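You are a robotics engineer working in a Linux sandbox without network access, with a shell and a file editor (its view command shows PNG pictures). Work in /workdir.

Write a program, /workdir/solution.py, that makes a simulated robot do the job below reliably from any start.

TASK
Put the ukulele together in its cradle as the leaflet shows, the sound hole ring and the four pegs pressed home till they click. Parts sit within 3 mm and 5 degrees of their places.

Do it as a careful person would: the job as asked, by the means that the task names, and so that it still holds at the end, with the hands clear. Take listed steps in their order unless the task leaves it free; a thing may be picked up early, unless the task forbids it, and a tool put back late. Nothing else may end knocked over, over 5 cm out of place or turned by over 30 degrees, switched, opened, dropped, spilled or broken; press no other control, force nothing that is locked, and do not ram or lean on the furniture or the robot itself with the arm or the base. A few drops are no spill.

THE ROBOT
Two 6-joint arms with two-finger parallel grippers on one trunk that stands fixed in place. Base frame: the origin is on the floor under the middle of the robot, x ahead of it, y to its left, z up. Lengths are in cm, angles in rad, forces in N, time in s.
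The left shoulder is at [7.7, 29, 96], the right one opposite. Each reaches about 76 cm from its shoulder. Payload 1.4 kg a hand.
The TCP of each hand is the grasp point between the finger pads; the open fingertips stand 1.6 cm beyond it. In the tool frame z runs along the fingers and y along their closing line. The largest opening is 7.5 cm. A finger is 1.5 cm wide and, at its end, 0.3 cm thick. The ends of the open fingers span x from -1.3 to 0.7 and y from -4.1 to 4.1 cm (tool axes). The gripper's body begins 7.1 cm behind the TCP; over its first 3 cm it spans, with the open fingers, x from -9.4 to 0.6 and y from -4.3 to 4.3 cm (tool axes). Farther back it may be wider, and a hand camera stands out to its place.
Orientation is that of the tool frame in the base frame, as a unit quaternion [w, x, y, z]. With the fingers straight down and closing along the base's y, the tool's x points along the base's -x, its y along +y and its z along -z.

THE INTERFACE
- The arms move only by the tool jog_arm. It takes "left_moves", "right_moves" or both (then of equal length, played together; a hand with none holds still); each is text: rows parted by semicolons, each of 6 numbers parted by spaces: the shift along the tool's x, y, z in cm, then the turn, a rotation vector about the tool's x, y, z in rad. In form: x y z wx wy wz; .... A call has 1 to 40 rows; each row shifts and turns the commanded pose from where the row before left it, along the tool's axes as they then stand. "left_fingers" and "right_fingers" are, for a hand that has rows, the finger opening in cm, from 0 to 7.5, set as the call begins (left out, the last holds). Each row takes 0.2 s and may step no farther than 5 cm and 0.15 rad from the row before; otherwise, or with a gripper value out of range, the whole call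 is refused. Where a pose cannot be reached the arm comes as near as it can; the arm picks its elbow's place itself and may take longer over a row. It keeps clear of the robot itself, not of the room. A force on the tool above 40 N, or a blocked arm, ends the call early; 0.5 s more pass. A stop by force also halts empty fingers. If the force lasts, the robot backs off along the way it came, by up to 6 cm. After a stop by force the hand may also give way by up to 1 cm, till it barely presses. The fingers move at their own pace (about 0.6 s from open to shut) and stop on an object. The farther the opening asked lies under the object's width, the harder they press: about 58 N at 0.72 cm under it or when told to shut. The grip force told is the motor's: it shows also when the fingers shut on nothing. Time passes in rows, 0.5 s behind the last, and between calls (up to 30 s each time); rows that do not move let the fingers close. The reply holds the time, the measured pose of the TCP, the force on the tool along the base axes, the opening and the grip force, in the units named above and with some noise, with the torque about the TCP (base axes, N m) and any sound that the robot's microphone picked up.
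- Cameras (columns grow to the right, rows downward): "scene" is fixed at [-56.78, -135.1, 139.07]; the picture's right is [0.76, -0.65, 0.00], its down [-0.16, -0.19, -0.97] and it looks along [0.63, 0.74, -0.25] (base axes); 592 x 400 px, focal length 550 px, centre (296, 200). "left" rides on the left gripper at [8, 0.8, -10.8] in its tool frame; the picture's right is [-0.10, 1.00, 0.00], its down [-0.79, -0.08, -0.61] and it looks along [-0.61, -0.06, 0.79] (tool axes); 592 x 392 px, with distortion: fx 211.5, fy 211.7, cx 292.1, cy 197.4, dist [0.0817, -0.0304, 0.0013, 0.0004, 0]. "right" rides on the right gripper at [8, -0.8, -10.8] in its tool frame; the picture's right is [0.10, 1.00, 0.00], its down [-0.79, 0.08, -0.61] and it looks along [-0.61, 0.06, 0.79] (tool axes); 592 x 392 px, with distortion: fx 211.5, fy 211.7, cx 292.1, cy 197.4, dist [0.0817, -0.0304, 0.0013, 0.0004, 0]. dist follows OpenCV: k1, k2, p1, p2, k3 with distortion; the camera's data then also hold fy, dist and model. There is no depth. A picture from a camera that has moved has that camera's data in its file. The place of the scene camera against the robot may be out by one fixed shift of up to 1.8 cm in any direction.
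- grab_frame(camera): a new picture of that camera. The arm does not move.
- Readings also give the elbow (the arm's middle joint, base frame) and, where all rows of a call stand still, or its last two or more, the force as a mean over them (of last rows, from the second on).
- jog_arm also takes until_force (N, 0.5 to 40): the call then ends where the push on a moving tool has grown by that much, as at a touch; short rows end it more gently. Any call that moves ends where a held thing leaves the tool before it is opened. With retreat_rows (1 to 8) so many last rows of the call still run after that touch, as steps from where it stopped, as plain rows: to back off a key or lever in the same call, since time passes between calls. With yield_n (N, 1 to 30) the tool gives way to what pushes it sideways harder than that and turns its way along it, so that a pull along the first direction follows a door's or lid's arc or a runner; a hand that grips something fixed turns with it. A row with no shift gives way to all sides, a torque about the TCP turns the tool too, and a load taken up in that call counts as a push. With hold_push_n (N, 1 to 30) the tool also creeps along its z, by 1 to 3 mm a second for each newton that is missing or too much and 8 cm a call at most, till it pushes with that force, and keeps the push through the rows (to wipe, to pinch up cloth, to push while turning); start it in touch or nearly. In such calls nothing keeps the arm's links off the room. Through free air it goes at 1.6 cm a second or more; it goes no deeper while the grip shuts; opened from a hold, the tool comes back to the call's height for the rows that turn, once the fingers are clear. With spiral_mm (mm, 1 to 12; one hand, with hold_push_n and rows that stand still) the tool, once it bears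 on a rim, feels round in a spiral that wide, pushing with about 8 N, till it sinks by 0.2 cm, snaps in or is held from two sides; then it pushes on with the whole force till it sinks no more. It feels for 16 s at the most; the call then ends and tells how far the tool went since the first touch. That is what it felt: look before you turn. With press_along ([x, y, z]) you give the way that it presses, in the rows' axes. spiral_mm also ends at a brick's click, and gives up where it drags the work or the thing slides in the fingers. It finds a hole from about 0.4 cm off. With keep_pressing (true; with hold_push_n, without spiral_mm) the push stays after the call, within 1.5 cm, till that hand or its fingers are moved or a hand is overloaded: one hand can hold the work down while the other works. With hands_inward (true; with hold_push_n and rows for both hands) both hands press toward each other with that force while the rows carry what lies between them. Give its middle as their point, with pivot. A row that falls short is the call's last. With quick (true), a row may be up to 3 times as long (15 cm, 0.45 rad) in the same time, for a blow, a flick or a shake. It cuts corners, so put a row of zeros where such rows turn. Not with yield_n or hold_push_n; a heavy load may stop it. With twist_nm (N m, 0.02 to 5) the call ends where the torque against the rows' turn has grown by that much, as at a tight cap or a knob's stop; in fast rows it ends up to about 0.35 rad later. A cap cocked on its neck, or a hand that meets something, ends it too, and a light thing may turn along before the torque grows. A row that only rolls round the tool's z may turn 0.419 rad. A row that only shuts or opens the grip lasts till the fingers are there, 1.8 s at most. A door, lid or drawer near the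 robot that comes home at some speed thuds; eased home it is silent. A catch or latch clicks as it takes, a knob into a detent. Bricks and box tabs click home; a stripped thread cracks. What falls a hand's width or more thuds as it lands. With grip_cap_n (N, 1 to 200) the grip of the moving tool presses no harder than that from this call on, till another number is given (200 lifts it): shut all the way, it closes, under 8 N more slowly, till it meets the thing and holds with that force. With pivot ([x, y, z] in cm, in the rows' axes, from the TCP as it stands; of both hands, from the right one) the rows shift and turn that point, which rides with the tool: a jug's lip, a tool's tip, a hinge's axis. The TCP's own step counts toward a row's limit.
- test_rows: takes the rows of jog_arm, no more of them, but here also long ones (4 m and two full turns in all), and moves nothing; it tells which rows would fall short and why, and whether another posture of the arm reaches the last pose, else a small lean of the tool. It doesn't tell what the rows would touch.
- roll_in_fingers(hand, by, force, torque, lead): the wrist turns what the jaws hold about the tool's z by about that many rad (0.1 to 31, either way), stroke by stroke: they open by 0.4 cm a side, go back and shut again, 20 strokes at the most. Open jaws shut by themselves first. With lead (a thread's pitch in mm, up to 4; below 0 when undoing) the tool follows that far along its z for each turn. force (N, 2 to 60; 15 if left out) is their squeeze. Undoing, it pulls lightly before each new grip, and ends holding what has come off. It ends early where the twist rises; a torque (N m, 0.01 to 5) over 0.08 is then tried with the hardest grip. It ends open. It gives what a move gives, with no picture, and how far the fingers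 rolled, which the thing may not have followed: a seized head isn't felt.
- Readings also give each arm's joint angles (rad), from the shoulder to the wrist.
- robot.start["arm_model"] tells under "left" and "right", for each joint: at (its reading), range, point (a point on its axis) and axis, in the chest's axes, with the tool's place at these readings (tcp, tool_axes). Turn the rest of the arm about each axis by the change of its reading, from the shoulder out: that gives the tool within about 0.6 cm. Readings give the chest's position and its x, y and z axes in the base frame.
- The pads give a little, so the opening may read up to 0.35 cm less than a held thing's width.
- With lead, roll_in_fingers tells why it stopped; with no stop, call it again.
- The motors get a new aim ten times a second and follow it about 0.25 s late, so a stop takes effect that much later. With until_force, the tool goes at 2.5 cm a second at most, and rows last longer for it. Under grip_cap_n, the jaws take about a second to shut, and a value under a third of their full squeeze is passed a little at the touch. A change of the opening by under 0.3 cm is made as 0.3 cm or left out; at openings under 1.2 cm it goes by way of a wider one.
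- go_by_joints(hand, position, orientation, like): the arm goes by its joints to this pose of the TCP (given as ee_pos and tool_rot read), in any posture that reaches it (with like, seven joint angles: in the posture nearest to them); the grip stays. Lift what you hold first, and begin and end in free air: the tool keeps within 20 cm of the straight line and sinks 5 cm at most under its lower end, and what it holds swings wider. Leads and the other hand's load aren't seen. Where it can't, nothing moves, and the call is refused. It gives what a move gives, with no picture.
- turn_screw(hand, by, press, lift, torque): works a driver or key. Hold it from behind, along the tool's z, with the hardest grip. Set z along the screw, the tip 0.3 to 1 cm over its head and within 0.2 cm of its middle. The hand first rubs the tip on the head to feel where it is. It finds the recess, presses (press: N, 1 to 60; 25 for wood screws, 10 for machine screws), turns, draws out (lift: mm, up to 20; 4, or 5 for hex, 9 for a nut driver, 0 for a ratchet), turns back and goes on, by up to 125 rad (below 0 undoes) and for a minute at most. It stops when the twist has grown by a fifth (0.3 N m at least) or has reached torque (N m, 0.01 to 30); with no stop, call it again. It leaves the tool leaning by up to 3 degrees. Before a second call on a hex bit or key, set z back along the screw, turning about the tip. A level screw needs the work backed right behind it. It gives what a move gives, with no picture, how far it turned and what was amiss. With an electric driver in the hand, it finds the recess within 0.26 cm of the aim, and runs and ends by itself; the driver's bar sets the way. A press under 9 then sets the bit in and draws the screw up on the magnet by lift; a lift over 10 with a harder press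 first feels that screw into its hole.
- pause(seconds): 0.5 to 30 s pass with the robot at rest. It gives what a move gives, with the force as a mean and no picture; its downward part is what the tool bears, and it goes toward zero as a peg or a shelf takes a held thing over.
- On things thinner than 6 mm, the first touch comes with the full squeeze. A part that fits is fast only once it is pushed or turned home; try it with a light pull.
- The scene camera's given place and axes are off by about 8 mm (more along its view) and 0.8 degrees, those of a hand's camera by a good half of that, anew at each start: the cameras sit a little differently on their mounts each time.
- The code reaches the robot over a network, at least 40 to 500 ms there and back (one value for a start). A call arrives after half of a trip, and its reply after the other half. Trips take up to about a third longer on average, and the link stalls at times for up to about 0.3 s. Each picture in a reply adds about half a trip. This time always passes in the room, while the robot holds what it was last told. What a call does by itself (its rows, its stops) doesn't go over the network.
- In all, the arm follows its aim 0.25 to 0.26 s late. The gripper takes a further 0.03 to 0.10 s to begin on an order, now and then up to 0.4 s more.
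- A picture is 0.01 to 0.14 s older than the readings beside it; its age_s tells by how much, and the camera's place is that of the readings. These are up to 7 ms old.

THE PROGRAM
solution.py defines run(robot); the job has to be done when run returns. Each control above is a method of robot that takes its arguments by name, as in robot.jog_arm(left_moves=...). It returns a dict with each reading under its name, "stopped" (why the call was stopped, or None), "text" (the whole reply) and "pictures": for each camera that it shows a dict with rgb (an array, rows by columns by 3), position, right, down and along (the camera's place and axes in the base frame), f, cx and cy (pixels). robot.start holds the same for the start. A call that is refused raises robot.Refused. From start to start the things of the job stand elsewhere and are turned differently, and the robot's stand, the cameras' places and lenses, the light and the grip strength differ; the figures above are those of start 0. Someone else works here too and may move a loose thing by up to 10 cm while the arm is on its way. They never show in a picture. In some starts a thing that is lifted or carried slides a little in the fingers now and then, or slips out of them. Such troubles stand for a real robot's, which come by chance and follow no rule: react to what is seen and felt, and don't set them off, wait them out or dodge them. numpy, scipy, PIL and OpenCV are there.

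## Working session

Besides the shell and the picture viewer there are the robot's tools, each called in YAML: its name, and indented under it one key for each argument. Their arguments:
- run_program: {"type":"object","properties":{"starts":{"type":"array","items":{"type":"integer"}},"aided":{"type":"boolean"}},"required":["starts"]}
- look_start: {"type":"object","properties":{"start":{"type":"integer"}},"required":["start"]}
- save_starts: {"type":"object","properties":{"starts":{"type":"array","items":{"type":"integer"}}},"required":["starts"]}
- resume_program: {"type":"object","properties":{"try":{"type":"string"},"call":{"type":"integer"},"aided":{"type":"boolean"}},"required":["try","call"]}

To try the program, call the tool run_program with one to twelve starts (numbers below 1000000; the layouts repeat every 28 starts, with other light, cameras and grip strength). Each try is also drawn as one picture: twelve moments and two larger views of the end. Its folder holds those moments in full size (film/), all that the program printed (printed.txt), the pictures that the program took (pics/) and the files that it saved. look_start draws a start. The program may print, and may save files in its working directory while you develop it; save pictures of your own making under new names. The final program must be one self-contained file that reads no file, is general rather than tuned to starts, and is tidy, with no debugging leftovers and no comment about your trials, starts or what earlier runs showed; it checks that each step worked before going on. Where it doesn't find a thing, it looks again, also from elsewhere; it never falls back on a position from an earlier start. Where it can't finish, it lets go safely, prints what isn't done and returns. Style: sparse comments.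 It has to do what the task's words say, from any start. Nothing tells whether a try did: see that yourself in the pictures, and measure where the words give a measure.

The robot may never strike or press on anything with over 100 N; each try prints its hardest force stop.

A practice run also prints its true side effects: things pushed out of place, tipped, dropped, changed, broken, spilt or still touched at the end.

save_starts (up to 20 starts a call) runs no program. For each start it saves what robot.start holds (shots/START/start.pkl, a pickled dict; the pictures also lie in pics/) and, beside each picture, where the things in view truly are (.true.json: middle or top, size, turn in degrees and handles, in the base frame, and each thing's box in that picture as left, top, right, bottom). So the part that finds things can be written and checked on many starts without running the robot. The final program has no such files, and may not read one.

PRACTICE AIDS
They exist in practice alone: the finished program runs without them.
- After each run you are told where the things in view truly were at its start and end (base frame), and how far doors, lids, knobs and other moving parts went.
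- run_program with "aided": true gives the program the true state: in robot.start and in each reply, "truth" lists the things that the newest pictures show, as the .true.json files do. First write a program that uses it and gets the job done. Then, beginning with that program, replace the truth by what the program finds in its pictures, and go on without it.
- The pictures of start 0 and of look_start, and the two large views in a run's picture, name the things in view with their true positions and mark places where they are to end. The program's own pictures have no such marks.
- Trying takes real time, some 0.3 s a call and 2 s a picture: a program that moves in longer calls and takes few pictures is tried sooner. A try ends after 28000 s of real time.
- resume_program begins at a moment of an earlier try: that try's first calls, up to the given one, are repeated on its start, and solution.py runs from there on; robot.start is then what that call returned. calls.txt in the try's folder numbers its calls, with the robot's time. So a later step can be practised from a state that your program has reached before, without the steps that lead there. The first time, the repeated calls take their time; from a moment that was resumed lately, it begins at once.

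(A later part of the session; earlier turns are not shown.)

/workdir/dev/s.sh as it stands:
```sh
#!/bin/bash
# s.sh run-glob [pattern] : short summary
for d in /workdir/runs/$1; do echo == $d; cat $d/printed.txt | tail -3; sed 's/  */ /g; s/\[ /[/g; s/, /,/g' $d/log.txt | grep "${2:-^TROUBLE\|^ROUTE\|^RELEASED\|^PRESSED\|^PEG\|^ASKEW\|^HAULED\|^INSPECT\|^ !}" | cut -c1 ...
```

```bash
cd /workdir/dev; f=/workdir/runs/041_start4/log.txt; n=$(grep -n '^ROUTE saddle 0.82' $f | cut -d: -f1); sed -n "$n,$((n+125))p" $f | sed 's/  */ /g; s/\[ /[/g; s/, /,/g; s/T\[4[78].*$//' | cut -c1-200; cat crop.py
```

```text
ROUTE saddle 0.82 left lean/tilt [-45.00 0.00] [-0.66 0.00 2.16] [16.05 27.19 -0.28] True
travel left (np.int64(4),0,3) [12.34 24.81 5.34]
look left 0.86 [0.04 -0.02 0.05 0.13 0.13 -0.13] saddle 0.65 20
 refit saddle 0.79 1.45 1.00
 snap 63
look left 0.91 [-0.04 0.08 -0.15 -0.21 0.05 -0.07] saddle 0.77 21
 snap 64
 adv 1.47 0 0.00 [-0.02 -0.00 -0.02] [15.30 26.64 1.58] [-0.13 -0.15 0.06] 
 adv 1.09 0.45 0.07 [-0.12 0.01 -0.09] [15.41 26.81 1.23] [0.15 0.21 0.59] 
 adv 0.63 0.45 0.06 [-0.14 0.10 -0.04] [15.65 27.10 0.95] [-0.06 0.08 0.01] 
 adv 0.24 0.45 0.12 [0.01 0.02 0.02] [16.01 27.19 0.73] [-0.05 0.06 -0.12] 
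 adv -0.00 0.24 0.11 [0.01 -0.03 -0.01] [16.15 27.25 0.53] [-0.06 0.00 -0.03] 
gripped saddle 0.30 0.17 [0.58 0.03 0.22 -0.01 0.27 0.11]
look left 0.92 [0.12 0.02 0.02 -0.03 0.13 0.01] saddle 0.64 11
 held [-0.02 -0.01 0.03 -0.19 1.70 0.17] [16.17 27.14 2.59] [-1.92 0.90] T[70.6,41.7,77.6] y-60.0 t1 
 snap 65
travel left (np.int64(4),3,0) [-0.84 4.60 9.68]
look left 0.79 [-0.06 0.03 0.11 -0.24 -0.29 0.26] body 0.71 176 neck 0.50 2 saddle 0.23 10
 held [-0.00 0.00 -0.00 -0.05 0.08 -0.03] [0.37 4.61 8.88] [0.34 0.39] T[52.2,21.1,83.9] y-97.0 t2 
 snap 66
look left 0.82 [-0.07 -0.08 -0.00 -0.15 0.26 0.12] body 0.82 226 neck 0.80 5 saddle 0.74 10
 held [-0.05 -0.01 0.06 -0.53 3.78 0.16] [0.02 4.46 7.41] [-3.64 -0.19] T[51.9,21.0,82.4] y-97.0 t2 
 snap 67
 adv 0.11 0 0.00 [-0.03 0.03 -0.00] [-0.57 4.58 6.77] [-0.19 0.01 -0.03] T[51.4,21.2,82.3] y-97.0 t6 
 adv -0.06 0.15 -0.03 [-0.10 -0.05 -0.00] [-0.64 4.50 6.60] [0.09 0.20 0.10] T[51.3,21.1,82.1] y-97.0 t6 
 adv 0.99 0 0.00 [-0.10 -0.05 -0.00] [-0.64 4.50 6.60] [0.09 0.20 0.10] T[51.3,21.1,82.1] y-97.0 t6 
 adv 0.92 0.20 0.13 [-0.05 -0.02 -0.00] [-0.59 4.52 6.52] [0.37 -0.15 -0.07] T[51.4,21.1,82.1] y-97.0 t6 
 adv 0.70 0.40 0.11 [0.12 0.11 0.00] [-0.41 4.66 6.31] [-0.14 -0.20 -0.18] T[51.5,21.2,81.8] y-97.0 t6 
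 adv 0.65 0.20 0.27 [0.20 -0.01 0.00] [-0.34 4.54 6.26] [-0.01 -0.39 0.20] T[51.6,21.1,81.8] y-97.0 t6 
 adv 0.64 0.40 0.45 [0.20 -0.05 0.00] [-0.34 4.50 6.25] [0.10 -0.48 0.14] T[51.6,21.1,81.8] y-97.0 t6 
 adv 0.63 0.60 0.64 [0.19 -0.05 0.00] [-0.35 4.50 6.24] [0.01 -0.55 -0.22] T[51.6,21.1,81.8] y-97.0 t6 
 adv 0.88 0 0.00 [-0.00 -0.04 0.00] [-0.35 4.50 6.24] [0.01 -0.55 -0.22] T[51.6,21.1,81.8] y-97.0 t6 
 adv 0.77 0.13 0.01 [-0.00 -0.06 -0.00] [-0.23 4.49 6.27] [0.10 -0.36 0.15] T[51.7,21.1,81.8] y-97.0 t6 
 adv 0.62 0.26 -0.01 [-0.00 -0.02 -0.00] [-0.09 4.52 6.23] [-0.08 -0.06 -0.19] T[51.9,21.1,81.8] y-97.0 t6 
 adv 0.53 0.13 0.04 [-0.00 -0.03 -0.00] [-0.00 4.51 6.25] [0.03 -0.12 0.20] T[52.0,21.1,81.8] y-97.0 t6 
 adv 0.46 0.26 0.10 [-0.00 -0.03 0.00] [0.07 4.51 6.24] [-0.01 0.15 -0.22] T[52.0,21.1,81.8] y-97.0 t6 
 adv 0.26 0.13 0.03 [-0.00 -0.01 0.00] [0.27 4.53 6.24] [0.02 0.21 -0.14] T[52.2,21.0,81.8] y-97.0 t6 
 adv 0.08 0.13 -0.02 [0.00 0.02 0.00] [0.45 4.55 6.25] [-0.06 0.08 -0.05] T[52.4,21.0,81.8] y-97.0 t6 
 adv -0.05 0.13 -0.02 [0.00 0.02 0.00] [0.58 4.55 6.24] [-0.08 0.03 -0.05] T[52.5,21.0,81.8] y-97.0 t6 
wipe 0 False 0.33 0.34 [0.57 0.01 0.00] T[52.5,21.0,81.8] y-97.0 t6 
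 adv 1.09 0 0.00 [-0.00 -0.07 0.00] [0.58 4.55 6.24] [-0.08 0.03 -0.05] T[52.5,21.0,81.8] y-97.0 t6 
 adv 1.11 0.13 0.15 [-0.00 -0.08 0.00] [0.60 4.53 6.27] [0.34 -0.27 0.10] T[52.6,21.0,81.8] y-97.0 t6 
 adv 1.09 0.26 0.26 [-0.00 -0.01 0.00] [0.58 4.61 6.31] [0.19 -0.26 0.07] T[52.5,21.0,81.8] y-97.0 t6 
 adv 0.86 0.39 0.16 [-0.00 -0.00 0.00] [0.36 4.62 6.30] [0.15 0.26 -0.05] T[52.3,21.1,81.8] y-97.0 t6 
 adv 0.77 0.13 0.20 [0.00 0.01 0.00] [0.26 4.64 6.34] [0.04 -0.03 -0.03] T[52.2,21.1,81.8] y-97.0 t6 
 adv 0.59 0.26 0.15 [-0.00 -0.01 -0.00] [0.08 4.61 6.33] [-0.22 0.04 -0.14] T[52.0,21.1,81.8] y-97.0 t6 
 adv 0.35 0.13 0.04 [-0.00 -0.04 0.00] [-0.15 4.59 6.31] [-0.04 0.13 -0.02] T[51.8,21.1,81.8] y-97.0 t6 
 adv 0.36 0.13 0.18 [-0.00 -0.07 0.00] [-0.15 4.56 6.31] [0.18 -0.18 0.36] T[51.8,21.1,81.8] y-97.0 t6 
 adv 0.25 0.26 0.20 [0.00 0.01 0.00] [-0.26 4.64 6.30] [-0.19 0.07 -0.26] T[51.7,21.2,81.8] y-97.0 t6 
 adv 0.21 0.39 0.29 [0.00 0.01 0.00] [-0.29 4.65 6.30] [0.10 -0.06 0.18] T[51.7,21.2,81.8] y-97.0 t6 
 adv 0.02 0.13 0.23 [0.00 0.06 -0.00] [-0.48 4.69 6.33] [-0.09 -0.20 -0.24] T[51.5,21.2,81.8] y-97.0 t6 
wipe 1 False 0.33 0.43 [-0.49 0.16 -0.00] T[51.5,21.2,81.8] y-97.0 t6 
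 adv 1.02 0 0.00 [0.00 0.24 -0.00] [-0.48 4.69 6.33] [-0.09 -0.20 -0.24] T[51.5,21.2,81.8] y-97.0 t6 
 adv 1.02 0.13 0.13 [0.00 0.16 0.00] [-0.49 4.61 6.31] [-0.15 -0.03 -0.11] T[51.5,21.2,81.8] y-97.0 t6 
 adv 1.00 0.26 0.24 [0.00 0.08 0.00] [-0.46 4.53 6.25] [-0.47 0.33 0.14] T[51.5,21.1,81.8] y-97.0 t6 
 adv 0.81 0.39 0.19 [-0.00 -0.07 0.00] [-0.28 4.39 6.24] [0.07 0.02 -0.07] T[51.7,21.1,81.8] y-97.0 t6 
 adv 0.72 0.13 0.22 [-0.00 -0.02 0.00] [-0.19 4.43 6.26] [0.03 -0.00 0.00] T[51.8,21.1,81.8] y-97.0 t6 
 adv 0.72 0.26 0.35 [0.00 0.02 -0.00] [-0.19 4.47 6.25] [-0.01 0.01 -0.03] T[51.8,21.1,81.8] y-97.0 t6 
 adv 0.61 0.39 0.37 [0.00 0.04 0.00] [-0.07 4.49 6.23] [0.04 -0.08 -0.08] T[51.9,21.0,81.8] y-97.0 t6 
 adv 0.30 0.13 0.20 [0.00 0.02 0.00] [0.23 4.47 6.25] [0.06 -0.07 0.15] T[52.2,21.0,81.8] y-97.0 t6 
 adv 0.16 0.13 0.18 [0.00 0.05 0.00] [0.37 4.49 6.23] [-0.06 -0.05 0.15] T[52.3,21.0,81.8] y-97.0 t6 
 adv 0.03 0.13 0.19 [0.00 0.03 0.00] [0.50 4.47 6.24] [-0.06 -0.12 0.03] T[52.5,21.0,81.8] y-97.0 t6 
wipe 2 False 0.33 0.33 [0.49 -0.07 0.00] T[52.5,21.0,81.8] y-97.0 t6 
insert saddle 0 False 0.33 [0.49 -0.07 0.00] T[52.5,21.0,81.8] y-97.0 t6 
look left 0.79 [-0.00 0.04 0.04 0.09 -0.15 -0.08] body 0.78 194 neck 0.80 5 saddle 0.71 10
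 held [0.02 0.01 -0.03 0.21 -2.52 -0.16] [-0.06 4.61 7.31] [2.68 0.16] T[51.8,21.1,82.3] y-97.0 t6 
 snap 68
 adv 0.14 0 0.00 [-0.02 -0.06 -0.00] [-0.54 4.54 6.80] [0.09 -0.02 -0.04] T[51.3,21.1,82.4] y-97.0 t3 
 adv 0.00 0.15 0.01 [-0.03 -0.07 -0.00] [-0.54 4.53 6.66] [0.11 0.08 -0.04] T[51.3,21.1,82.2] y-97.0 t3 
 adv 1.05 0 0.00 [-0.03 -0.07 -0.00] [-0.54 4.53 6.66] [0.11 0.08 -0.04] T[51.3,21.1,82.2] y-97.0 t3 
 adv 1.05 0.20 0.20 [0.21 -0.03 0.00] [-0.30 4.56 6.66] [-0.03 -0.64 -0.10] T[51.6,21.1,82.2] y-96.0 t4 
 adv 0.76 0.40 0.11 [-0.01 -0.00 -0.00] [-0.52 4.59 6.37] [-0.08 -0.04 -0.04] T[51.4,21.2,82.0] y-96.0 t3 
 adv 0.76 0.20 0.31 [0.04 -0.03 -0.00] [-0.48 4.57 6.37] [-0.01 -0.17 -0.05] T[51.4,21.2,82.0] y-96.0 t3 
 adv 0.64 0.40 0.38 [0.13 -0.03 0.00] [-0.38 4.56 6.24] [-0.01 -0.33 -0.07] T[51.5,21.1,81.8] y-96.0 t3 
 adv 0.59 0.20 0.54 [0.13 -0.03 -0.00] [-0.38 4.56 6.20] [0.30 -0.30 -0.07] T[51.5,21.1,81.8] y-97.0 t3 
 adv 0.60 0.40 0.74 [0.14 -0.00 0.00] [-0.38 4.59 6.20] [0.21 -0.30 -0.06] T[51.5,21.1,81.8] y-97.0 t3 
 adv 0.57 0.60 0.91 [0.28 -0.03 0.00] [-0.24 4.57 6.17] [-0.11 -0.63 0.04] T[51.7,21.1,81.8] y-96.0 t4 
 adv 0.79 0 0.00 [-0.00 -0.02 0.00] [-0.24 4.57 6.17] [-0.11 -0.63 0.04] T[51.7,21.1,81.8] y-96.0 t4 
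 adv 0.68 0.13 0.02 [-0.00 -0.06 0.00] [-0.13 4.52 6.18] [-0.02 -0.27 0.08] T[51.8,21.1,81.8] y-96.0 t3 
 adv 0.54 0.26 0.01 [-0.00 -0.03 0.00] [0.01 4.56 6.16] [0.03 0.02 0.01] T[51.9,21.1,81.8] y-96.0 t3 
 adv 0.45 0.13 0.05 [-0.00 -0.03 0.00] [0.11 4.55 6.18] [0.04 -0.05 0.01] T[52.0,21.0,81.8] y-96.0 t3 
 adv 0.25 0.26 -0.02 [-0.00 -0.03 0.00] [0.30 4.54 6.16] [0.11 0.03 -0.04] T[52.2,21.0,81.8] y-96.0 t3 
 adv 0.05 0.13 -0.09 [-0.00 -0.02 0.00] [0.50 4.56 6.16] [0.01 -0.02 -0.04] T[52.4,21.0,81.8] y-96.0 t3 
 adv -0.07 0.13 -0.08 [-0.00 -0.03 -0.00] [0.63 4.54 6.16] [0.01 0.02 -0.04] T[52.5,21.0,81.8] y-96.0 t3 
wipe 0 False 0.27 0.25 [0.64 -0.02 0.00] T[52.5,21.0,81.8] y-96.0 t3 
 adv 1.11 0 0.00 [-0.00 -0.12 -0.00] [0.63 4.54 6.16] [0.01 0.02 -0.04] T[52.5,21.0,81.8] y-96.0 t3 
 adv 1.10 0.13 0.12 [-0.00 -0.12 -0.00] [0.61 4.54 6.19] [0.08 -0.03 -0.06] T[52.5,21.0,81.8] y-96.0 t3 
 adv 1.00 0.26 0.15 [0.00 0.01 0.00] [0.52 4.67 6.24] [0.11 -0.20 -0.10] T[52.4,21.1,81.8] y-96.0 t3 
 adv 0.71 0.39 -0.01 [0.00 0.05 0.00] [0.23 4.72 6.22] [0.05 -0.06 -0.09] T[52.1,21.1,81.8] y-96.0 t3 
 adv 0.58 0.13 -0.01 [0.00 0.02 0.00] [0.10 4.69 6.23] [-0.06 -0.08 0.13] T[52.0,21.1,81.8] y-97.0 t3 
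 adv 0.51 0.13 0.05 [0.00 0.02 -0.00] [0.03 4.70 6.23] [-0.07 -0.05 0.13] T[51.9,21.1,81.8] y-97.0 t3 
 adv 0.51 0.26 0.18 [-0.00 -0.06 -0.00] [0.02 4.61 6.24] [-0.02 -0.07 -0.23] T[51.9,21.1,81.8] y-96.0 t3 
 adv 0.38 0.39 0.18 [-0.00 -0.05 0.00] [-0.10 4.62 6.23] [0.10 0.04 0.17] T[51.8,21.1,81.8] y-97.0 t3 
 adv 0.10 0.13 0.03 [-0.00 -0.05 -0.00] [-0.38 4.64 6.25] [0.09 -0.00 -0.05] T[51.5,21.2,81.8] y-97.0 t3 
 adv 0.03 0.13 0.09 [-0.00 -0.04 0.00] [-0.46 4.64 6.23] [0.10 -0.08 -0.06] T[51.5,21.2,81.8] y-97.0 t3 
wipe 1 False 0.27 0.33 [-0.44 0.08 -0.00] T[51.5,21.2,81.8] y-97.0 t3 
 adv 1.01 0 0.00 [0.00 0.14 0.00] [-0.46 4.64 6.23] [0.10 -0.08 -0.06] T[51.5,21.2,81.8] y-97.0 t3 
 adv 1.03 0.13 0.14 [0.00 0.18 0.00] [-0.47 4.68 6.24] [-0.39 0.22 -0.02] T[51.5,21.2,81.8] y-96.0 t3 
 adv 0.92 0.26 0.16 [0.00 0.06 0.00] [-0.36 4.56 6.19] [-0.14 -0.02 -0.01] T[51.6,21.1,81.8] y-96.0 t3 
 adv 0.84 0.39 0.22 [0.00 0.06 -0.00] [-0.28 4.56 6.19] [-0.15 0.32 0.13] T[51.6,21.1,81.8] y-96.0 t3 
 adv 0.77 0.13 0.28 [0.00 0.01 0.00] [-0.22 4.51 6.17] [-0.03 0.26 0.01] T[51.7,21.1,81.8] y-96.0 t3 
 adv 0.68 0.26 0.32 [0.00 0.00 -0.00] [-0.13 4.50 6.16] [-0.04 0.22 0.01] T[51.8,21.1,81.8] y-96.0 t3 
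 adv 0.48 0.13 0.24 [0.00 0.02 0.00] [0.08 4.51 6.18] [-0.14 -0.04 -0.01] T[52.0,21.0,81.8] y-96.0 t3 
 adv 0.35 0.13 0.24 [-0.00 -0.02 0.00] [0.20 4.47 6.17] [-0.02 0.02 0.11] T[52.1,21.0,81.8] y-96.0 t3 
 adv 0.29 0.13 0.31 [0.00 0.02 0.00] [0.27 4.51 6.18] [-0.09 -0.03 -0.10] T[52.2,21.0,81.8] y-96.0 t3 
 adv 0.13 0.26 0.29 [0.00 0.02 0.00] [0.42 4.51 6.17] [-0.07 -0.20 0.05] T[52.3,21.0,81.8] y-96.0 t3 
 adv 0.01 0.13 0.29 [0.00 0.05 0.00] [0.55 4.53 6.16] [0.25 -0.23 -0.12] T[52.5,21.0,81.8] y-97.0 t3 
wipe 2 False 0.27 0.25 [0.56 -0.03 0.00] T[52.5,21.0,81.8] y-97.0 t3 
insert saddle 1 False 0.25 [0.56 -0.03 0.00] T[52.5,21.0,81.8] y-97.0 t3 
look left 0.86 [0.03 -0.02 0.01 0.04 0.03 -0.02] body 0.87 227 neck 1.00 5 saddle 0.74 10
 held [-0.03 -0.01 0.03 -0.34 2.56 0.20] [-0.16 4.55 7.36] [-2.78 -0.43] T[51.7,21.1,82.3] y-96.0 t3 
 snap 69
 adv 0.13 0 0.00 [-0.06 -0.04 -0.00] [-0.58 4.54 6.79] [-0.09 0.08 0.13] T[51.3,21.1,82.3] y-97.0 t6 
 adv 0.11 0.15 0.12 [-0.07 -0.16 -0.00] [-0.59 4.42 6.76] [0.30 0.10 0.14] T[51.3,21.0,82.3] y-97.0 t6 
 adv -0.18 0.30 -0.02 [-0.01 0.11 0.00] [-0.52 4.69 6.47] [-0.36 0.11 0.06] T[51.4,21.3,82.1] y-96.0 t6 
 adv 0.87 0 0.00 [-0.01 0.11 0.00] [-0.52 4.69 6.47] [-0.36 0.11 0.06] T[51.4,21.3,82.1] y-96.0 t6 
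 adv 0.76 0.20 0.09 [0.15 0.01 -0.00] [-0.37 4.59 6.36] [-0.07 -0.27 -0.10] T[51.6,21.2,82.0] y-96.0 t6 
 adv 0.62 0.40 0.16 [0.05 -0.01 -0.00] [-0.47 4.57 6.23] [0.22 -0.13 -0.17] T[51.5,21.2,81.8] y-97.0 t6 
 adv 0.59 0.20 0.33 [0.20 0.07 -0.00] [-0.32 4.65 6.20] [-0.02 -0.64 -0.11] T[51.6,21.2,81.8] y-97.0 t6 
 adv 0.60 0.40 0.54 [0.19 0.03 -0.00] [-0.33 4.61 6.21] [-0.06 -0.74 -0.04] T[51.6,21.2,81.8] y-96.0 t7 
 adv 0.59 0.60 0.72 [0.26 -0.02 -0.00] [-0.26 4.56 6.19] [-0.29 -0.65 0.08] T[51.7,21.1,81.8] y-96.0 t7 
 adv 0.81 0 0.00 [-0.00 -0.02 0.00] [-0.26 4.56 6.19] [-0.29 -0.65 0.08] T[51.7,21.1,81.8] y-96.0 t7 
 adv 0.76 0.13 0.08 [-0.00 -0.05 0.00] [-0.21 4.52 6.18] [-0.24 -0.12 0.03] T[51.8,21.1,81.8] y-96.0 t6 
 adv 0.68 0.26 0.13 [-0.00 -0.06 -0.00] [-0.13 4.51 6.20] [0.34 0.34 -0.15] T[51.8,21.1,81.8] y-97.0 t5 
 adv 0.54 0.13 0.12 [0.00 0.01 0.00] [0.01 4.58 6.20] [0.09 0.12 -0.18] T[52.0,21.1,81.8] y-97.0 t6 
 adv 0.35 0.13 0.06 [-0.00 -0.01 -0.00] [0.20 4.57 6.19] [0.08 -0.02 -0.19] T[52.1,21.1,81.8] y-97.0 t6 
"""crop.py run kind snap... : raw + overlay crops around a part"""
import sys,numpy as np,cv2
from rep import *
run,kind=sys.argv[1:3]; r=R(run); tiles=[]
for sn in map(int,sys.argv[3:]):
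    job,arm,v,d=r.load(sn)
    ps=[p for p in job.parts if p.name==kind]; p=min(ps,key=lambda p:(not p.riding,v.range_of(p)))
    c=S.apply(v.frame(p),p.middle); px=v.pixels(c[:2]/c[2]).astype(int); h=int(__import__('os').environ.get('H',60))
    o=cv2.imread(r.d+'/o%03d.jpg'%sn); raw=v.rgb[...,::-1].clip(0,255)
    raw=(255*(raw/255)**.7).astype(np.uint8)
    a=cv2.resize(cv2.getRectSubPix(raw,(2*h,2*h),tuple(map(float,px))),(360,360),interpolation=cv2.INTER_CUBIC)
    b=cv2.resize(cv2.getRectSubPix(o,(4*h,4*h),tuple(map(float,2*px+.5))),(360,360),interpolation=cv2.INTER_CUBIC)
    cv2.putText(a,str(sn),(5,20),0,.7,(0,255,255),2); tiles.append(np.vstack([a,b]))
cv2.imwrite('/tmp/c.jpg',np.hstack(tiles))
```

```bash
cd /workdir/runs; grep -H '^gripped' 03[5-9]_*/log.txt 04*/log.txt | sed 's/  */ /g; s/\[ /[/g; s/\/log.txt:gripped//' | awk '{gsub(/\[/,"",$5); m=sqrt($5*$5+$6*$6+$7*$7); if (m>0.2) print; n++} END {print n}'; cd /workdir/dev; ./s.sh '041_start18' '^TROUBLE\|^ROUTE\|^RELEASED\|^PRESSED\|^PEG\|^ASKEW\|^HAULED\|^INSPECT\|^ !\|^insert\|^against\|^back\|^CONFIRM\|^wipe\|CHECKPOINT\|^gripped' 150 | head -150
```

```text
035_start1 fretboard 3.92 3.87 -0.06 0.04 -0.33 -0.09 0.10 -0.18]
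035_start1 nut 0.51 0.39 -0.13 0.05 -0.18 -0.09 -0.29 0.02]
035_start1 nut 3.60 3.51 0.09 0.03 -0.22 0.24 0.21 0.01]
035_start1 nut 0.51 0.00 -0.37 0.13 -0.01 -0.37 -1.06 -0.00]
035_start12 nut 0.51 0.37 -0.13 -0.06 -0.32 0.08 -0.16 0.07]
035_start12 nut 3.60 0.00 -0.01 0.23 -0.29 -0.41 0.15 0.31]
035_start13 nut 0.51 0.00 -0.08 -0.24 -0.09 0.60 -0.02 -0.10]
035_start13 nut 0.51 0.00 -0.27 0.66 0.02 -1.74 -0.23 1.04]
035_start14 nut 0.51 0.37 -0.16 0.19 -0.10 -0.19 -0.32 0.36]
036_start1 ring 5.60 5.49 -0.25 0.01 -0.08 -0.06 -0.65 -0.36]
036_start1 saddle 0.30 0.18 0.17 -0.02 0.42 0.19 0.35 -0.12]
036_start12 nut 0.51 0.41 -0.17 0.03 0.11 -0.03 -0.59 0.06]
036_start12 peg 1.90 1.78 0.15 0.04 0.14 0.20 -0.00 -0.27]
036_start13 nut 0.51 0.38 -0.25 0.32 -0.27 -0.67 -0.44 -0.35]
036_start13 bridge 6.80 6.73 0.11 -0.23 -0.12 0.66 0.18 -0.07]
036_start13 peg 1.90 1.80 0.06 -0.23 0.26 0.53 -0.02 0.03]
036_start14 nut 0.51 0.40 0.03 0.07 0.20 0.36 0.01 0.04]
036_start14 bridge 2.18 2.09 0.03 -0.21 -0.05 0.55 0.03 -0.12]
036_start14 saddle 0.30 0.18 -0.08 0.02 -0.23 -0.04 -0.05 0.16]
036_start14 peg 1.90 1.78 -0.19 0.06 -0.04 0.00 -0.29 0.26]
037_start11 board 2.09 2.00 -0.17 0.10 -0.11 -0.26 -0.07 0.03]
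037_start11 ring 5.60 5.45 -0.08 -0.13 -0.16 0.17 0.16 0.00]
037_start11 peg 1.90 1.85 -0.01 0.22 0.06 -0.40 -0.01 -0.09]
037_start11 peg 1.90 1.78 -0.13 0.08 -0.15 0.03 -0.05 0.18]
037_start2 fretboard 4.04 3.97 0.29 0.04 0.24 0.02 0.17 -0.08]
037_start2 nut 3.60 3.54 0.02 -0.05 -0.29 -0.05 -0.21 -0.17]
037_start2 saddle 0.30 0.00 -0.24 0.27 0.60 -0.38 -1.78 1.02]
037_start3 fretboard 4.04 3.98 0.18 0.09 0.24 0.01 -0.17 0.11]
037_start3 nut 0.51 0.38 -0.18 0.01 -0.38 -0.04 -0.24 -0.03]
037_start5 nut 0.51 0.00 0.01 0.02 -0.25 -0.04 0.17 0.56]
039_start11 nut 3.60 3.47 -0.20 -0.04 0.01 -0.03 -0.41 0.16]
039_start18 nut 3.60 3.57 -0.01 -0.13 -0.16 0.05 -0.12 -0.08]
039_start18 ring 5.60 5.28 0.07 -0.25 0.02 0.31 0.11 -0.33]
039_start3 peg 1.90 1.78 0.08 0.26 -0.14 -0.51 0.30 -0.01]
039_start5 ring 5.60 5.33 0.01 -0.22 -0.25 0.36 -0.02 -0.04]
039_start5 saddle 0.30 0.17 0.26 -0.10 0.22 0.13 0.17 0.36]
039_start5 peg 0.65 0.50 -0.08 0.04 0.29 -0.11 -0.35 0.13]
039_start5 peg 1.90 1.76 -0.26 0.13 -0.23 -0.34 -0.46 -0.04]
040_start0 nut 0.51 0.00 0.12 0.17 -0.01 -0.30 0.21 0.37]
040_start18 neck 4.31 4.27 -0.28 0.20 0.02 -0.09 -0.17 0.23]
041_start18 board 2.09 1.99 -0.57 0.04 -0.19 -0.17 -0.39 0.06]
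041_start18 fretboard 4.04 3.95 -0.49 -0.04 -0.27 -0.11 -0.44 -0.17]
041_start18 nut 0.51 0.38 0.05 0.40 -0.06 -0.76 -0.11 0.02]
041_start18 peg 1.90 0.66 0.05 0.27 -0.19 -0.44 0.32 0.99]
041_start18 peg 1.90 0.70 -0.02 0.24 -0.04 -0.72 0.23 0.20]
041_start18 peg 1.90 0.66 -0.40 -0.17 -0.65 -0.06 -0.23 -0.58]
041_start4 saddle 0.30 0.17 0.58 0.03 0.22 -0.01 0.27 0.11]
286
== /workdir/runs/041_start18
CHECKPOINT 1 done 0 call 15 pics 6 t 79
ROUTE bridge 6.71 left lean/tilt [22.50 0.00] [0.00 0.13 1.80] [-23.23 3.88 -0.49] [-11.00 17.02 0.00]
gripped bridge 6.80 6.72 [0.08 0.03 0.03 -0.10 0.18 0.27]
gripped board 1.60 1.47 [-0.01 0.04 -0.03 -0.21 0.00 0.09]
gripped board 2.09 1.99 [-0.57 0.04 -0.19 -0.17 -0.39 0.06]
HAULED [12.91 2.97] 6.49 [-53.72 -11.81 -74.72] T[49.9,6.4,78.0] y-96.0 t0 T[30.0,-23.7,77.2] y-96.0 t0
HAULED [12.91 2.97] 6.49 [-46.53 -11.42 -74.38] T[49.9,6.4,78.0] y-96.0 t0 T[30.0,-23.7,77.2] y-96.0 t0
CHECKPOINT 2 done 0 call 127 pics 15 t 253
CHECKPOINT 3 done 0 call 130 pics 16 t 261
ROUTE neck 0.86 left lean/tilt [-45.00 0.00] [0.00 -1.35 0.28] [-16.34 -32.23 2.21] True
gripped neck 4.31 4.27 [-0.01 -0.10 -0.05 -0.12 0.03 0.09]
insert neck 0 True 0.29 [-0.18 -0.44 0.00] T[47.0,-19.7,79.1] y-96.0 t1 T[47.0,-19.7,79.1] y-96.0 t1
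RELEASED neck False T[47.0,-19.7,78.7] y-96.0 t0 T[47.0,-19.7,78.7] y-96.0 t0
PRESSED neck [0.66 0.26 0.37] T[46.9,-19.7,78.7] y-97.0 t0 T[46.9,-19.7,78.7] y-97.0 t0
RELEASED neck False T[46.9,-19.7,78.7] y-97.0 t0 T[46.9,-19.7,78.7] y-97.0 t0
PRESSED neck [0.69 -0.68 0.68] T[46.9,-19.7,78.7] y-97.0 t0 T[46.9,-19.7,78.7] y-97.0 t0
RELEASED neck False T[46.9,-19.7,78.7] y-97.0 t0 T[46.9,-19.7,78.7] y-97.0 t0
PRESSED neck [1.42 -0.40 0.62] T[46.9,-19.7,78.7] y-97.0 t0 T[46.9,-19.7,78.7] y-97.0 t0
RELEASED neck False T[46.9,-19.7,78.7] y-97.0 t0 T[46.9,-19.7,78.7] y-97.0 t0
PRESSED neck [1.74 -0.11 1.00] T[46.9,-19.7,78.7] y-97.0 t0 T[46.9,-19.7,78.7] y-97.0 t0
RELEASED neck False T[46.9,-19.7,78.7] y-97.0 t0 T[46.9,-19.7,78.7] y-97.0 t0
PRESSED neck [1.04 -0.56 0.39] T[46.9,-19.8,78.7] y-97.0 t0 T[46.9,-19.8,78.7] y-97.0 t0
RELEASED neck False T[46.9,-19.8,78.7] y-97.0 t0 T[46.9,-19.8,78.7] y-97.0 t0
TROUBLE fill the neck is not home
PRESSED neck [1.17 -0.69 0.72] T[46.9,-19.8,78.7] y-97.0 t0 T[46.9,-19.8,78.7] y-97.0 t0
RELEASED neck False T[46.9,-19.8,78.7] y-97.0 t0 T[46.9,-19.8,78.7] y-97.0 t0
PRESSED neck [0.81 -0.29 0.46] T[46.8,-19.8,78.7] y-97.0 t0 T[46.8,-19.8,78.7] y-97.0 t0
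RELEASED neck False T[46.8,-19.8,78.7] y-97.0 t0 T[46.8,-19.8,78.7] y-97.0 t0
PRESSED neck [1.35 -0.77 0.40] T[46.8,-19.8,78.7] y-97.0 t0 T[46.8,-19.8,78.7] y-97.0 t0
RELEASED neck False T[46.8,-19.8,78.7] y-97.0 t0 T[46.8,-19.8,78.7] y-97.0 t0
PRESSED neck [0.76 -0.64 0.15] T[46.8,-19.8,78.7] y-97.0 t0 T[46.8,-19.8,78.7] y-97.0 t0
RELEASED neck True T[46.8,-19.8,78.7] y-97.0 t0 T[46.8,-19.8,78.7] y-97.0 t0
CHECKPOINT 4 done 1 call 505 pics 40 t 733
ROUTE fretboard 0.88 right lean/tilt [-30.00 0.00] [0.00 -7.89 1.74] [-17.94 11.88 1.07] True
gripped fretboard 4.04 3.95 [-0.49 -0.04 -0.27 -0.11 -0.44 -0.17]
 ! stopped in row 6 (right hand): the held thing left the tool; the commanded pose is now the measured one
TROUBLE fill the right arm was stopped: stopped in row 6 (right hand): the held thing left the tool; the commanded pose is now the measured one
ROUTE fretboard 0.67 right lean/tilt [-22.50 0.00] [0.00 -10.30 1.76] [-15.46 9.53 0.68] True
gripped fretboard 3.92 3.88 [0.11 -0.06 -0.06 -0.28 0.09 -0.00]
wipe 0 False 0.28 0.26 [-0.05 0.53 0.00] T[47.7,-12.7,81.1] y-98.0 t0 T[46.8,-19.6,78.7] y-97.0 t0
wipe 1 True 0.28 0.06 [0.17 0.88 0.00] T[48.1,-12.4,80.9] y-98.0 t1 T[47.5,-19.3,78.5] y-96.0 t1
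insert fretboard 0 False 0.06 [0.17 0.88 0.00] T[48.1,-12.4,80.9] y-98.0 t1 T[47.5,-19.3,78.5] y-96.0 t1
wipe 0 False 0.25 0.14 [0.04 0.49 -0.00] T[48.2,-12.3,81.1] y-96.0 t0 T[47.6,-19.2,78.6] y-96.0 t0
wipe 1 True 0.25 0.27 [-0.22 1.15 -0.00] T[48.1,-11.5,81.3] y-96.0 t0 T[47.6,-19.2,78.7] y-95.0 t0
insert fretboard 1 False 0.27 [-0.22 1.15 -0.00] T[48.1,-11.5,81.3] y-96.0 t0 T[47.6,-19.2,78.7] y-95.0 t0
wipe 0 False 0.13 0.14 [-0.15 0.45 -0.00] T[48.1,-12.1,81.1] y-95.0 t0 T[47.4,-19.1,78.6] y-96.0 t0
wipe 1 True 0.13 0.25 [0.05 1.45 0.00] T[48.4,-11.1,81.3] y-95.0 t1 T[47.4,-19.1,78.7] y-96.0 t0
insert fretboard 2 False 0.25 [0.05 1.45 0.00] T[48.4,-11.1,81.3] y-95.0 t1 T[47.4,-19.1,78.7] y-96.0 t0
wipe 0 False 0.30 0.29 [0.26 1.23 0.00] T[48.4,-11.2,81.3] y-95.0 t1 T[47.4,-19.0,78.6] y-96.0 t0
wipe 1 False 0.30 0.31 [-0.00 -0.54 -0.00] T[48.0,-12.9,81.3] y-95.0 t1 T[47.4,-19.2,78.7] y-96.0 t0
wipe 2 False 0.30 0.29 [0.21 0.77 0.00] T[48.4,-11.6,81.3] y-96.0 t0 T[47.4,-19.1,78.7] y-96.0 t0
insert fretboard 3 False 0.29 [0.21 0.77 0.00] T[48.4,-11.6,81.3] y-96.0 t0 T[47.4,-19.1,78.7] y-96.0 t0
wipe 0 True 0.33 0.20 [0.18 1.94 0.00] T[48.5,-10.6,81.2] y-95.0 t1 T[47.7,-19.0,78.5] y-95.0 t1
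wipe 1 False 0.33 0.31 [-0.13 -0.64 -0.00] T[47.9,-13.0,81.3] y-96.0 t0 T[47.7,-19.1,78.7] y-95.0 t0
wipe 2 True 0.33 0.21 [-0.12 1.93 0.00] T[48.2,-10.6,81.2] y-95.0 t1 T[47.6,-18.9,78.5] y-95.0 t1
insert fretboard 4 False 0.21 [-0.12 1.93 0.00] T[48.2,-10.6,81.2] y-95.0 t1 T[47.6,-18.9,78.5] y-95.0 t1
wipe 0 False 0.36 0.40 [-0.01 0.79 0.00] T[48.2,-11.5,81.3] y-95.0 t0 T[47.6,-18.9,78.6] y-95.0 t0
wipe 1 False 0.36 0.41 [-0.07 -0.40 0.00] T[48.0,-12.6,81.3] y-95.0 t0 T[47.6,-19.0,78.6] y-95.0 t0
wipe 2 True 0.36 0.33 [0.28 1.44 -0.00] T[48.5,-10.8,81.2] y-94.0 t1 T[47.7,-18.9,78.5] y-95.0 t1
insert fretboard 5 False 0.33 [0.28 1.44 -0.00] T[48.5,-10.8,81.2] y-94.0 t1 T[47.7,-18.9,78.5] y-95.0 t1
wipe 0 False 0.39 0.36 [-0.14 0.61 0.00] T[48.2,-11.6,81.2] y-94.0 t0 T[47.7,-18.9,78.6] y-95.0 t1
wipe 1 False 0.39 0.44 [-0.30 -0.48 -0.00] T[47.9,-12.7,81.3] y-95.0 t1 T[47.6,-19.0,78.7] y-95.0 t1
wipe 2 True 0.39 0.33 [0.07 1.52 0.00] T[48.4,-10.7,81.2] y-93.0 t1 T[47.6,-18.9,78.5] y-95.0 t1
insert fretboard 6 False 0.33 [0.07 1.52 0.00] T[48.4,-10.7,81.2] y-93.0 t1 T[47.6,-18.9,78.5] y-95.0 t1
TROUBLE fill the fretboard does not go in
ROUTE fretboard 0.50 right lean/tilt [0.00 0.00] [0.00 -12.56 1.64] [-10.46 -15.99 0.27] True
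gripped fretboard 3.80 3.78 [-0.10 0.04 -0.04 -0.23 -0.18 0.10]
wipe 0 False 0.26 -0.22 [0.00 0.21 0.00] T[48.2,-12.0,80.8] y-95.0 t0 T[47.6,-18.9,78.7] y-95.0 t0
insert fretboard 0 True -0.22 [0.00 0.21 0.00] T[48.2,-12.0,80.8] y-95.0 t0 T[47.6,-18.9,78.7] y-95.0 t0
RELEASED fretboard False T[48.3,-12.1,80.8] y-96.0 t0 T[47.6,-18.9,78.7] y-96.0 t0
CONFIRM fretboard 0.96 1361 0.88 1.00 [0.43 0.02 -0.90] 14.66 [-0.06 0.13 0.04 0.87] [-0.68 0.51 -0.16] T[48.3,-12.1,80.8] y-96.0 t0 T[47.6,-18.9,78.7
CONFIRM fretboard 0.81 926 0.70 1.00 [0.85 0.16 -0.50] 16.35 [-0.06 0.13 0.03 1.23] [-0.62 1.05 -0.15] T[48.3,-12.1,80.8] y-96.0 t0 T[47.6,-18.9,78.7]
CHECKPOINT 5 done 2 call 1191 pics 70 t 2020
ROUTE nut 2.63 left lean/tilt [-7.50 0.00] [-0.15 0.00 2.40] [-3.50 20.42 1.27] [-15.00 -4.00 0.00]
gripped nut 0.51 0.38 [0.01 0.04 0.02 0.01 0.09 -0.18]
ROUTE nut 0.00 right lean/tilt [0.00 0.00] [-0.04 0.00 2.33] [-15.14 -3.82 0.54] True
gripped nut 0.51 0.38 [0.05 0.40 -0.06 -0.76 -0.11 0.02]
against 0.18 [0.07 0.05 -0.00] T[47.1,-22.7,81.0] y-96.0 t6 T[47.7,-18.9,78.7] y-95.0 t0
back 0.20 [0.29 -0.37 -0.00] T[47.3,-23.1,81.0] y-95.0 t9 T[47.7,-18.9,78.6] y-95.0 t0
insert nut 0 False 0.15 [-0.21 -0.75 -0.00] T[47.0,-23.5,81.0] y-96.0 t0 T[47.7,-18.9,78.6] y-95.0 t0
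against -0.26 [0.06 -0.19 -0.00] T[47.3,-23.1,80.7] y-96.0 t6 T[47.7,-19.0,78.4] y-95.0 t2
back -0.27 [0.09 -0.26 -0.00] T[47.4,-23.2,80.7] y-96.0 t8 T[47.7,-19.0,78.4] y-95.0 t2
insert nut 1 False 0.14 [0.22 -0.37 -0.00] T[47.4,-23.2,81.0] y-95.0 t1 T[47.6,-19.0,78.6] y-95.0 t1
against -0.06 [-0.21 0.13 0.00] T[47.0,-22.8,80.9] y-96.0 t6 T[47.5,-19.0,78.5] y-95.0 t0
back -0.12 [-0.13 -0.24 0.00] T[47.0,-23.1,80.8] y-95.0 t9 T[47.4,-19.1,78.6] y-95.0 t2
insert nut 2 True 0.14 [0.24 -0.14 -0.00] T[47.1,-23.2,81.1] y-95.0 t1 T[47.3,-19.2,78.7] y-96.0 t0
gripped nut 3.60 3.57 [0.06 -0.11 0.02 0.29 0.37 0.31]
RELEASED nut False T[46.9,-23.1,80.8] y-96.0 t0 T[47.3,-19.2,78.7] y-96.0 t0
CONFIRM nut 0.87 44 0.85 0.99 [0.26 -0.09 -0.96] 20.33 [0.05 -0.12 -0.13 5.87] [3.92 4.36 -0.19] T[46.9,-23.1,80.8] y-96.0 t0 T[47.3,-19.2,78.7] y-96.
CONFIRM lean -0.21
CONFIRM nut 0.87 33 0.89 0.76 [0.91 -0.19 -0.37] 15.19 [0.06 -0.09 -0.12 6.85] [4.67 4.82 -1.38] T[46.9,-23.1,80.8] y-96.0 t0 T[47.3,-19.2,78.7] y-96.
CONFIRM lean -0.88
CHECKPOINT 6 done 3 call 1405 pics 88 t 2384
ROUTE ring 0.07 left lean/tilt [-15.00 0.00] [0.00 0.38 1.32] [-9.23 28.08 -0.04] True
gripped ring 5.60 5.39 [0.00 -0.08 0.04 0.43 0.12 -0.24]
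insert ring 0 True 0.50 [-0.00 -0.04 0.00] T[49.6,3.3,80.8] y20.0 t1 T[47.3,-19.2,78.7] y-96.0 t0
RELEASED ring False T[49.6,3.4,80.4] y19.0 t0 T[47.3,-19.2,78.7] y-96.0 t0
 ! heard: snap
PRESSED ring [0.35 0.04 0.67] T[49.6,3.4,80.3] y19.0 t0 T[47.3,-19.2,78.7] y-96.0 t0
RELEASED ring True T[49.6,3.4,80.3] y19.0 t0 T[47.3,-19.2,78.7] y-96.0 t0
CHECKPOINT 7 done 4 call 1484 pics 95 t 2476
ROUTE bridge 0.07 left lean/tilt [-15.00 0.00] [-0.31 0.00 1.78] [-10.84 16.65 0.50] True
gripped bridge 2.18 2.06 [0.13 0.01 -0.04 0.06 0.26 0.15]
wipe 0 False 0.66 0.07 [0.12 0.02 0.00] T[50.5,12.0,81.0] y-96.0 t2 T[47.3,-19.2,78.7] y-96.0 t0
insert bridge 0 True 0.07 [0.12 0.02 0.00] T[50.5,12.0,81.0] y-96.0 t2 T[47.3,-19.2,78.7] y-96.0 t0
RELEASED bridge False T[50.5,12.0,81.0] y-96.0 t0 T[47.3,-19.2,78.7] y-96.0 t0
CONFIRM bridge 0.98 408 1.10 0.98 [0.43 -0.14 -0.89] 13.75 [0.08 0.00 0.04 3.07] [2.91 0.98 -0.01] T[50.5,12.0,81.0] y-96.0 t0 T[47.3,-19.2,78.7] y-96
CONFIRM bridge 0.93 197 1.06 1.00 [0.89 -0.13 -0.44] 16.20 [0.10 -0.00 0.02 2.59] [2.56 0.41 0.05] T[50.5,12.0,81.0] y-96.0 t0 T[47.3,-19.2,78.7] y-96
CHECKPOINT 8 done 5 call 1538 pics 102 t 2550
ROUTE saddle 4.86 left lean/tilt [-52.50 0.00] [-0.77 0.00 2.07] [23.46 19.74 -0.04] True
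TROUBLE fill the saddle lies otherwise than planned
TROUBLE fill the saddle cannot be taken
ROUTE saddle 6.17 left lean/tilt [-45.00 0.00] [-2.13 0.00 2.16] [23.54 19.05 -0.19] [-9.00 17.00 0.00]
gripped saddle 0.30 0.17 [0.02 0.03 -0.06 -0.27 -0.28 -0.51]
ROUTE saddle 0.07 left lean/tilt [-15.00 0.00] [-0.25 0.00 2.28] [-9.12 17.10 0.55] True
gripped saddle 0.30 0.17 [0.01 0.00 0.12 -0.17 -0.17 0.07]
wipe 0 False 0.45 0.44 [0.56 0.01 0.00] T[51.0,11.5,81.8] y84.0 t1 T[47.3,-19.2,78.7] y-96.0 t0
wipe 1 False 0.45 0.47 [-0.62 0.15 0.00] T[49.9,11.8,81.8] y84.0 t0 T[47.3,-19.2,78.7] y-96.0 t0
wipe 2 False 0.45 0.44 [0.69 -0.11 -0.00] T[51.1,11.4,81.8] y84.0 t1 T[47.4,-19.2,78.7] y-96.0 t0
insert saddle 0 False 0.44 [0.69 -0.11 -0.00] T[51.1,11.4,81.8] y84.0 t1 T[47.4,-19.2,78.7] y-96.0 t0
wipe 0 False 0.47 0.43 [1.01 0.04 0.00] T[51.4,11.4,81.8] y84.0 t1 T[47.4,-19.2,78.7] y-96.0 t0
wipe 1 True 0.47 0.45 [1.02 -0.00 -0.00] T[51.4,11.4,81.8] y84.0 t1 T[47.4,-19.2,78.7] y-96.0 t0
insert saddle 1 False 0.45 [1.02 -0.00 -0.00] T[51.4,11.4,81.8] y84.0 t1 T[47.4,-19.2,78.7] y-96.0 t0
wipe 0 False 0.44 -0.01 [0.03 -0.01 -0.00] T[50.5,11.5,81.4] y84.0 t0 T[47.4,-19.2,78.7] y-95.0 t0
insert saddle 2 True -0.01 [0.03 -0.01 -0.00] T[50.5,11.5,81.4] y84.0 t0 T[47.4,-19.2,78.7] y-95.0 t0
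RELEASED saddle False T[50.4,11.6,81.4] y84.0 t0 T[47.4,-19.2,78.7] y-95.0 t0
CONFIRM saddle 1.00 58 1.39 0.90 [0.50 0.11 -0.86] 14.12 [-0.03 0.01 0.09 1.34] [1.33 0.11 0.07] T[50.4,11.6,81.4] y84.0 t0 T[47.4,-19.2,78.7] y-95.0 
CONFIRM saddle 0.94 34 0.89 0.76 [0.78 -0.24 -0.58] 16.65 [-0.02 0.01 0.05 0.94] [0.94 -0.00 0.03] T[50.4,11.6,81.4] y84.0 t0 T[47.4,-19.2,78.7] y-95.
CHECKPOINT 9 done 6 call 1746 pics 118 t 2842
ROUTE peg 0.22 right lean/tilt [-15.00 0.00] [-6.61 0.00 1.30] [-7.09 -47.51 1.70] True
gripped peg 1.90 0.66 [0.05 0.27 -0.19 -0.44 0.32 0.99]
TROUBLE fill the peg was missed
ROUTE peg 0.11 right lean/tilt [-15.00 0.00] [-6.61 0.00 1.30] [-3.15 -48.82 1.69] True
gripped peg 1.90 0.70 [-0.02 0.24 -0.04 -0.72 0.23 0.20]
TROUBLE fill the peg was missed
ROUTE peg 0.15 right lean/tilt [0.00 0.00] [-6.43 0.00 1.20] [1.48 -48.05 1.63] True
gripped peg 1.90 1.78 [0.01 -0.02 -0.00 -0.06 -0.08 -0.13]
insert peg 0 0 3.07 [0.00 -0.02 -0.09] [-3.07 0.01 -0.03 1.47] T[42.7,-25.7,79.5] y-95.0 t90 T[47.7,-19.2,78.6] y-94.0 t0
RELEASED peg False T[43.6,-25.8,79.5] y-95.0 t90 T[47.8,-19.3,78.7] y-95.0 t0
 ! heard: snap
PEG True T[45.4,-25.9,79.5] y-95.0 t91 T[47.7,-19.2,78.6] y-95.0 t1
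RELEASED peg True T[45.3,-25.9,79.5] y-95.0 t90 T[47.6,-19.3,78.7] y-96.0 t0
CHECKPOINT 10 done 7 call 1941 pics 138 t 3097
ROUTE peg 0.00 right lean/tilt [0.00 0.00] [-6.43 0.00 1.20] [5.67 -47.98 1.64] True
gripped peg 1.90 1.78 [0.01 0.05 -0.02 -0.19 -0.05 -0.40]
insert peg 0 0 2.96 [0.00 0.02 -0.20] [-2.96 0.06 -0.11 1.73] T[45.6,-26.0,79.4] y-94.0 t91 T[47.8,-19.3,78.5] y-95.0 t1
RELEASED peg False T[45.6,-26.0,79.5] y-94.0 t90 T[47.8,-19.4,78.7] y-94.0 t0
 ! heard: snap
PEG True T[45.4,-26.0,79.4] y-95.0 t91 T[47.6,-19.3,78.6] y-95.0 t1
```

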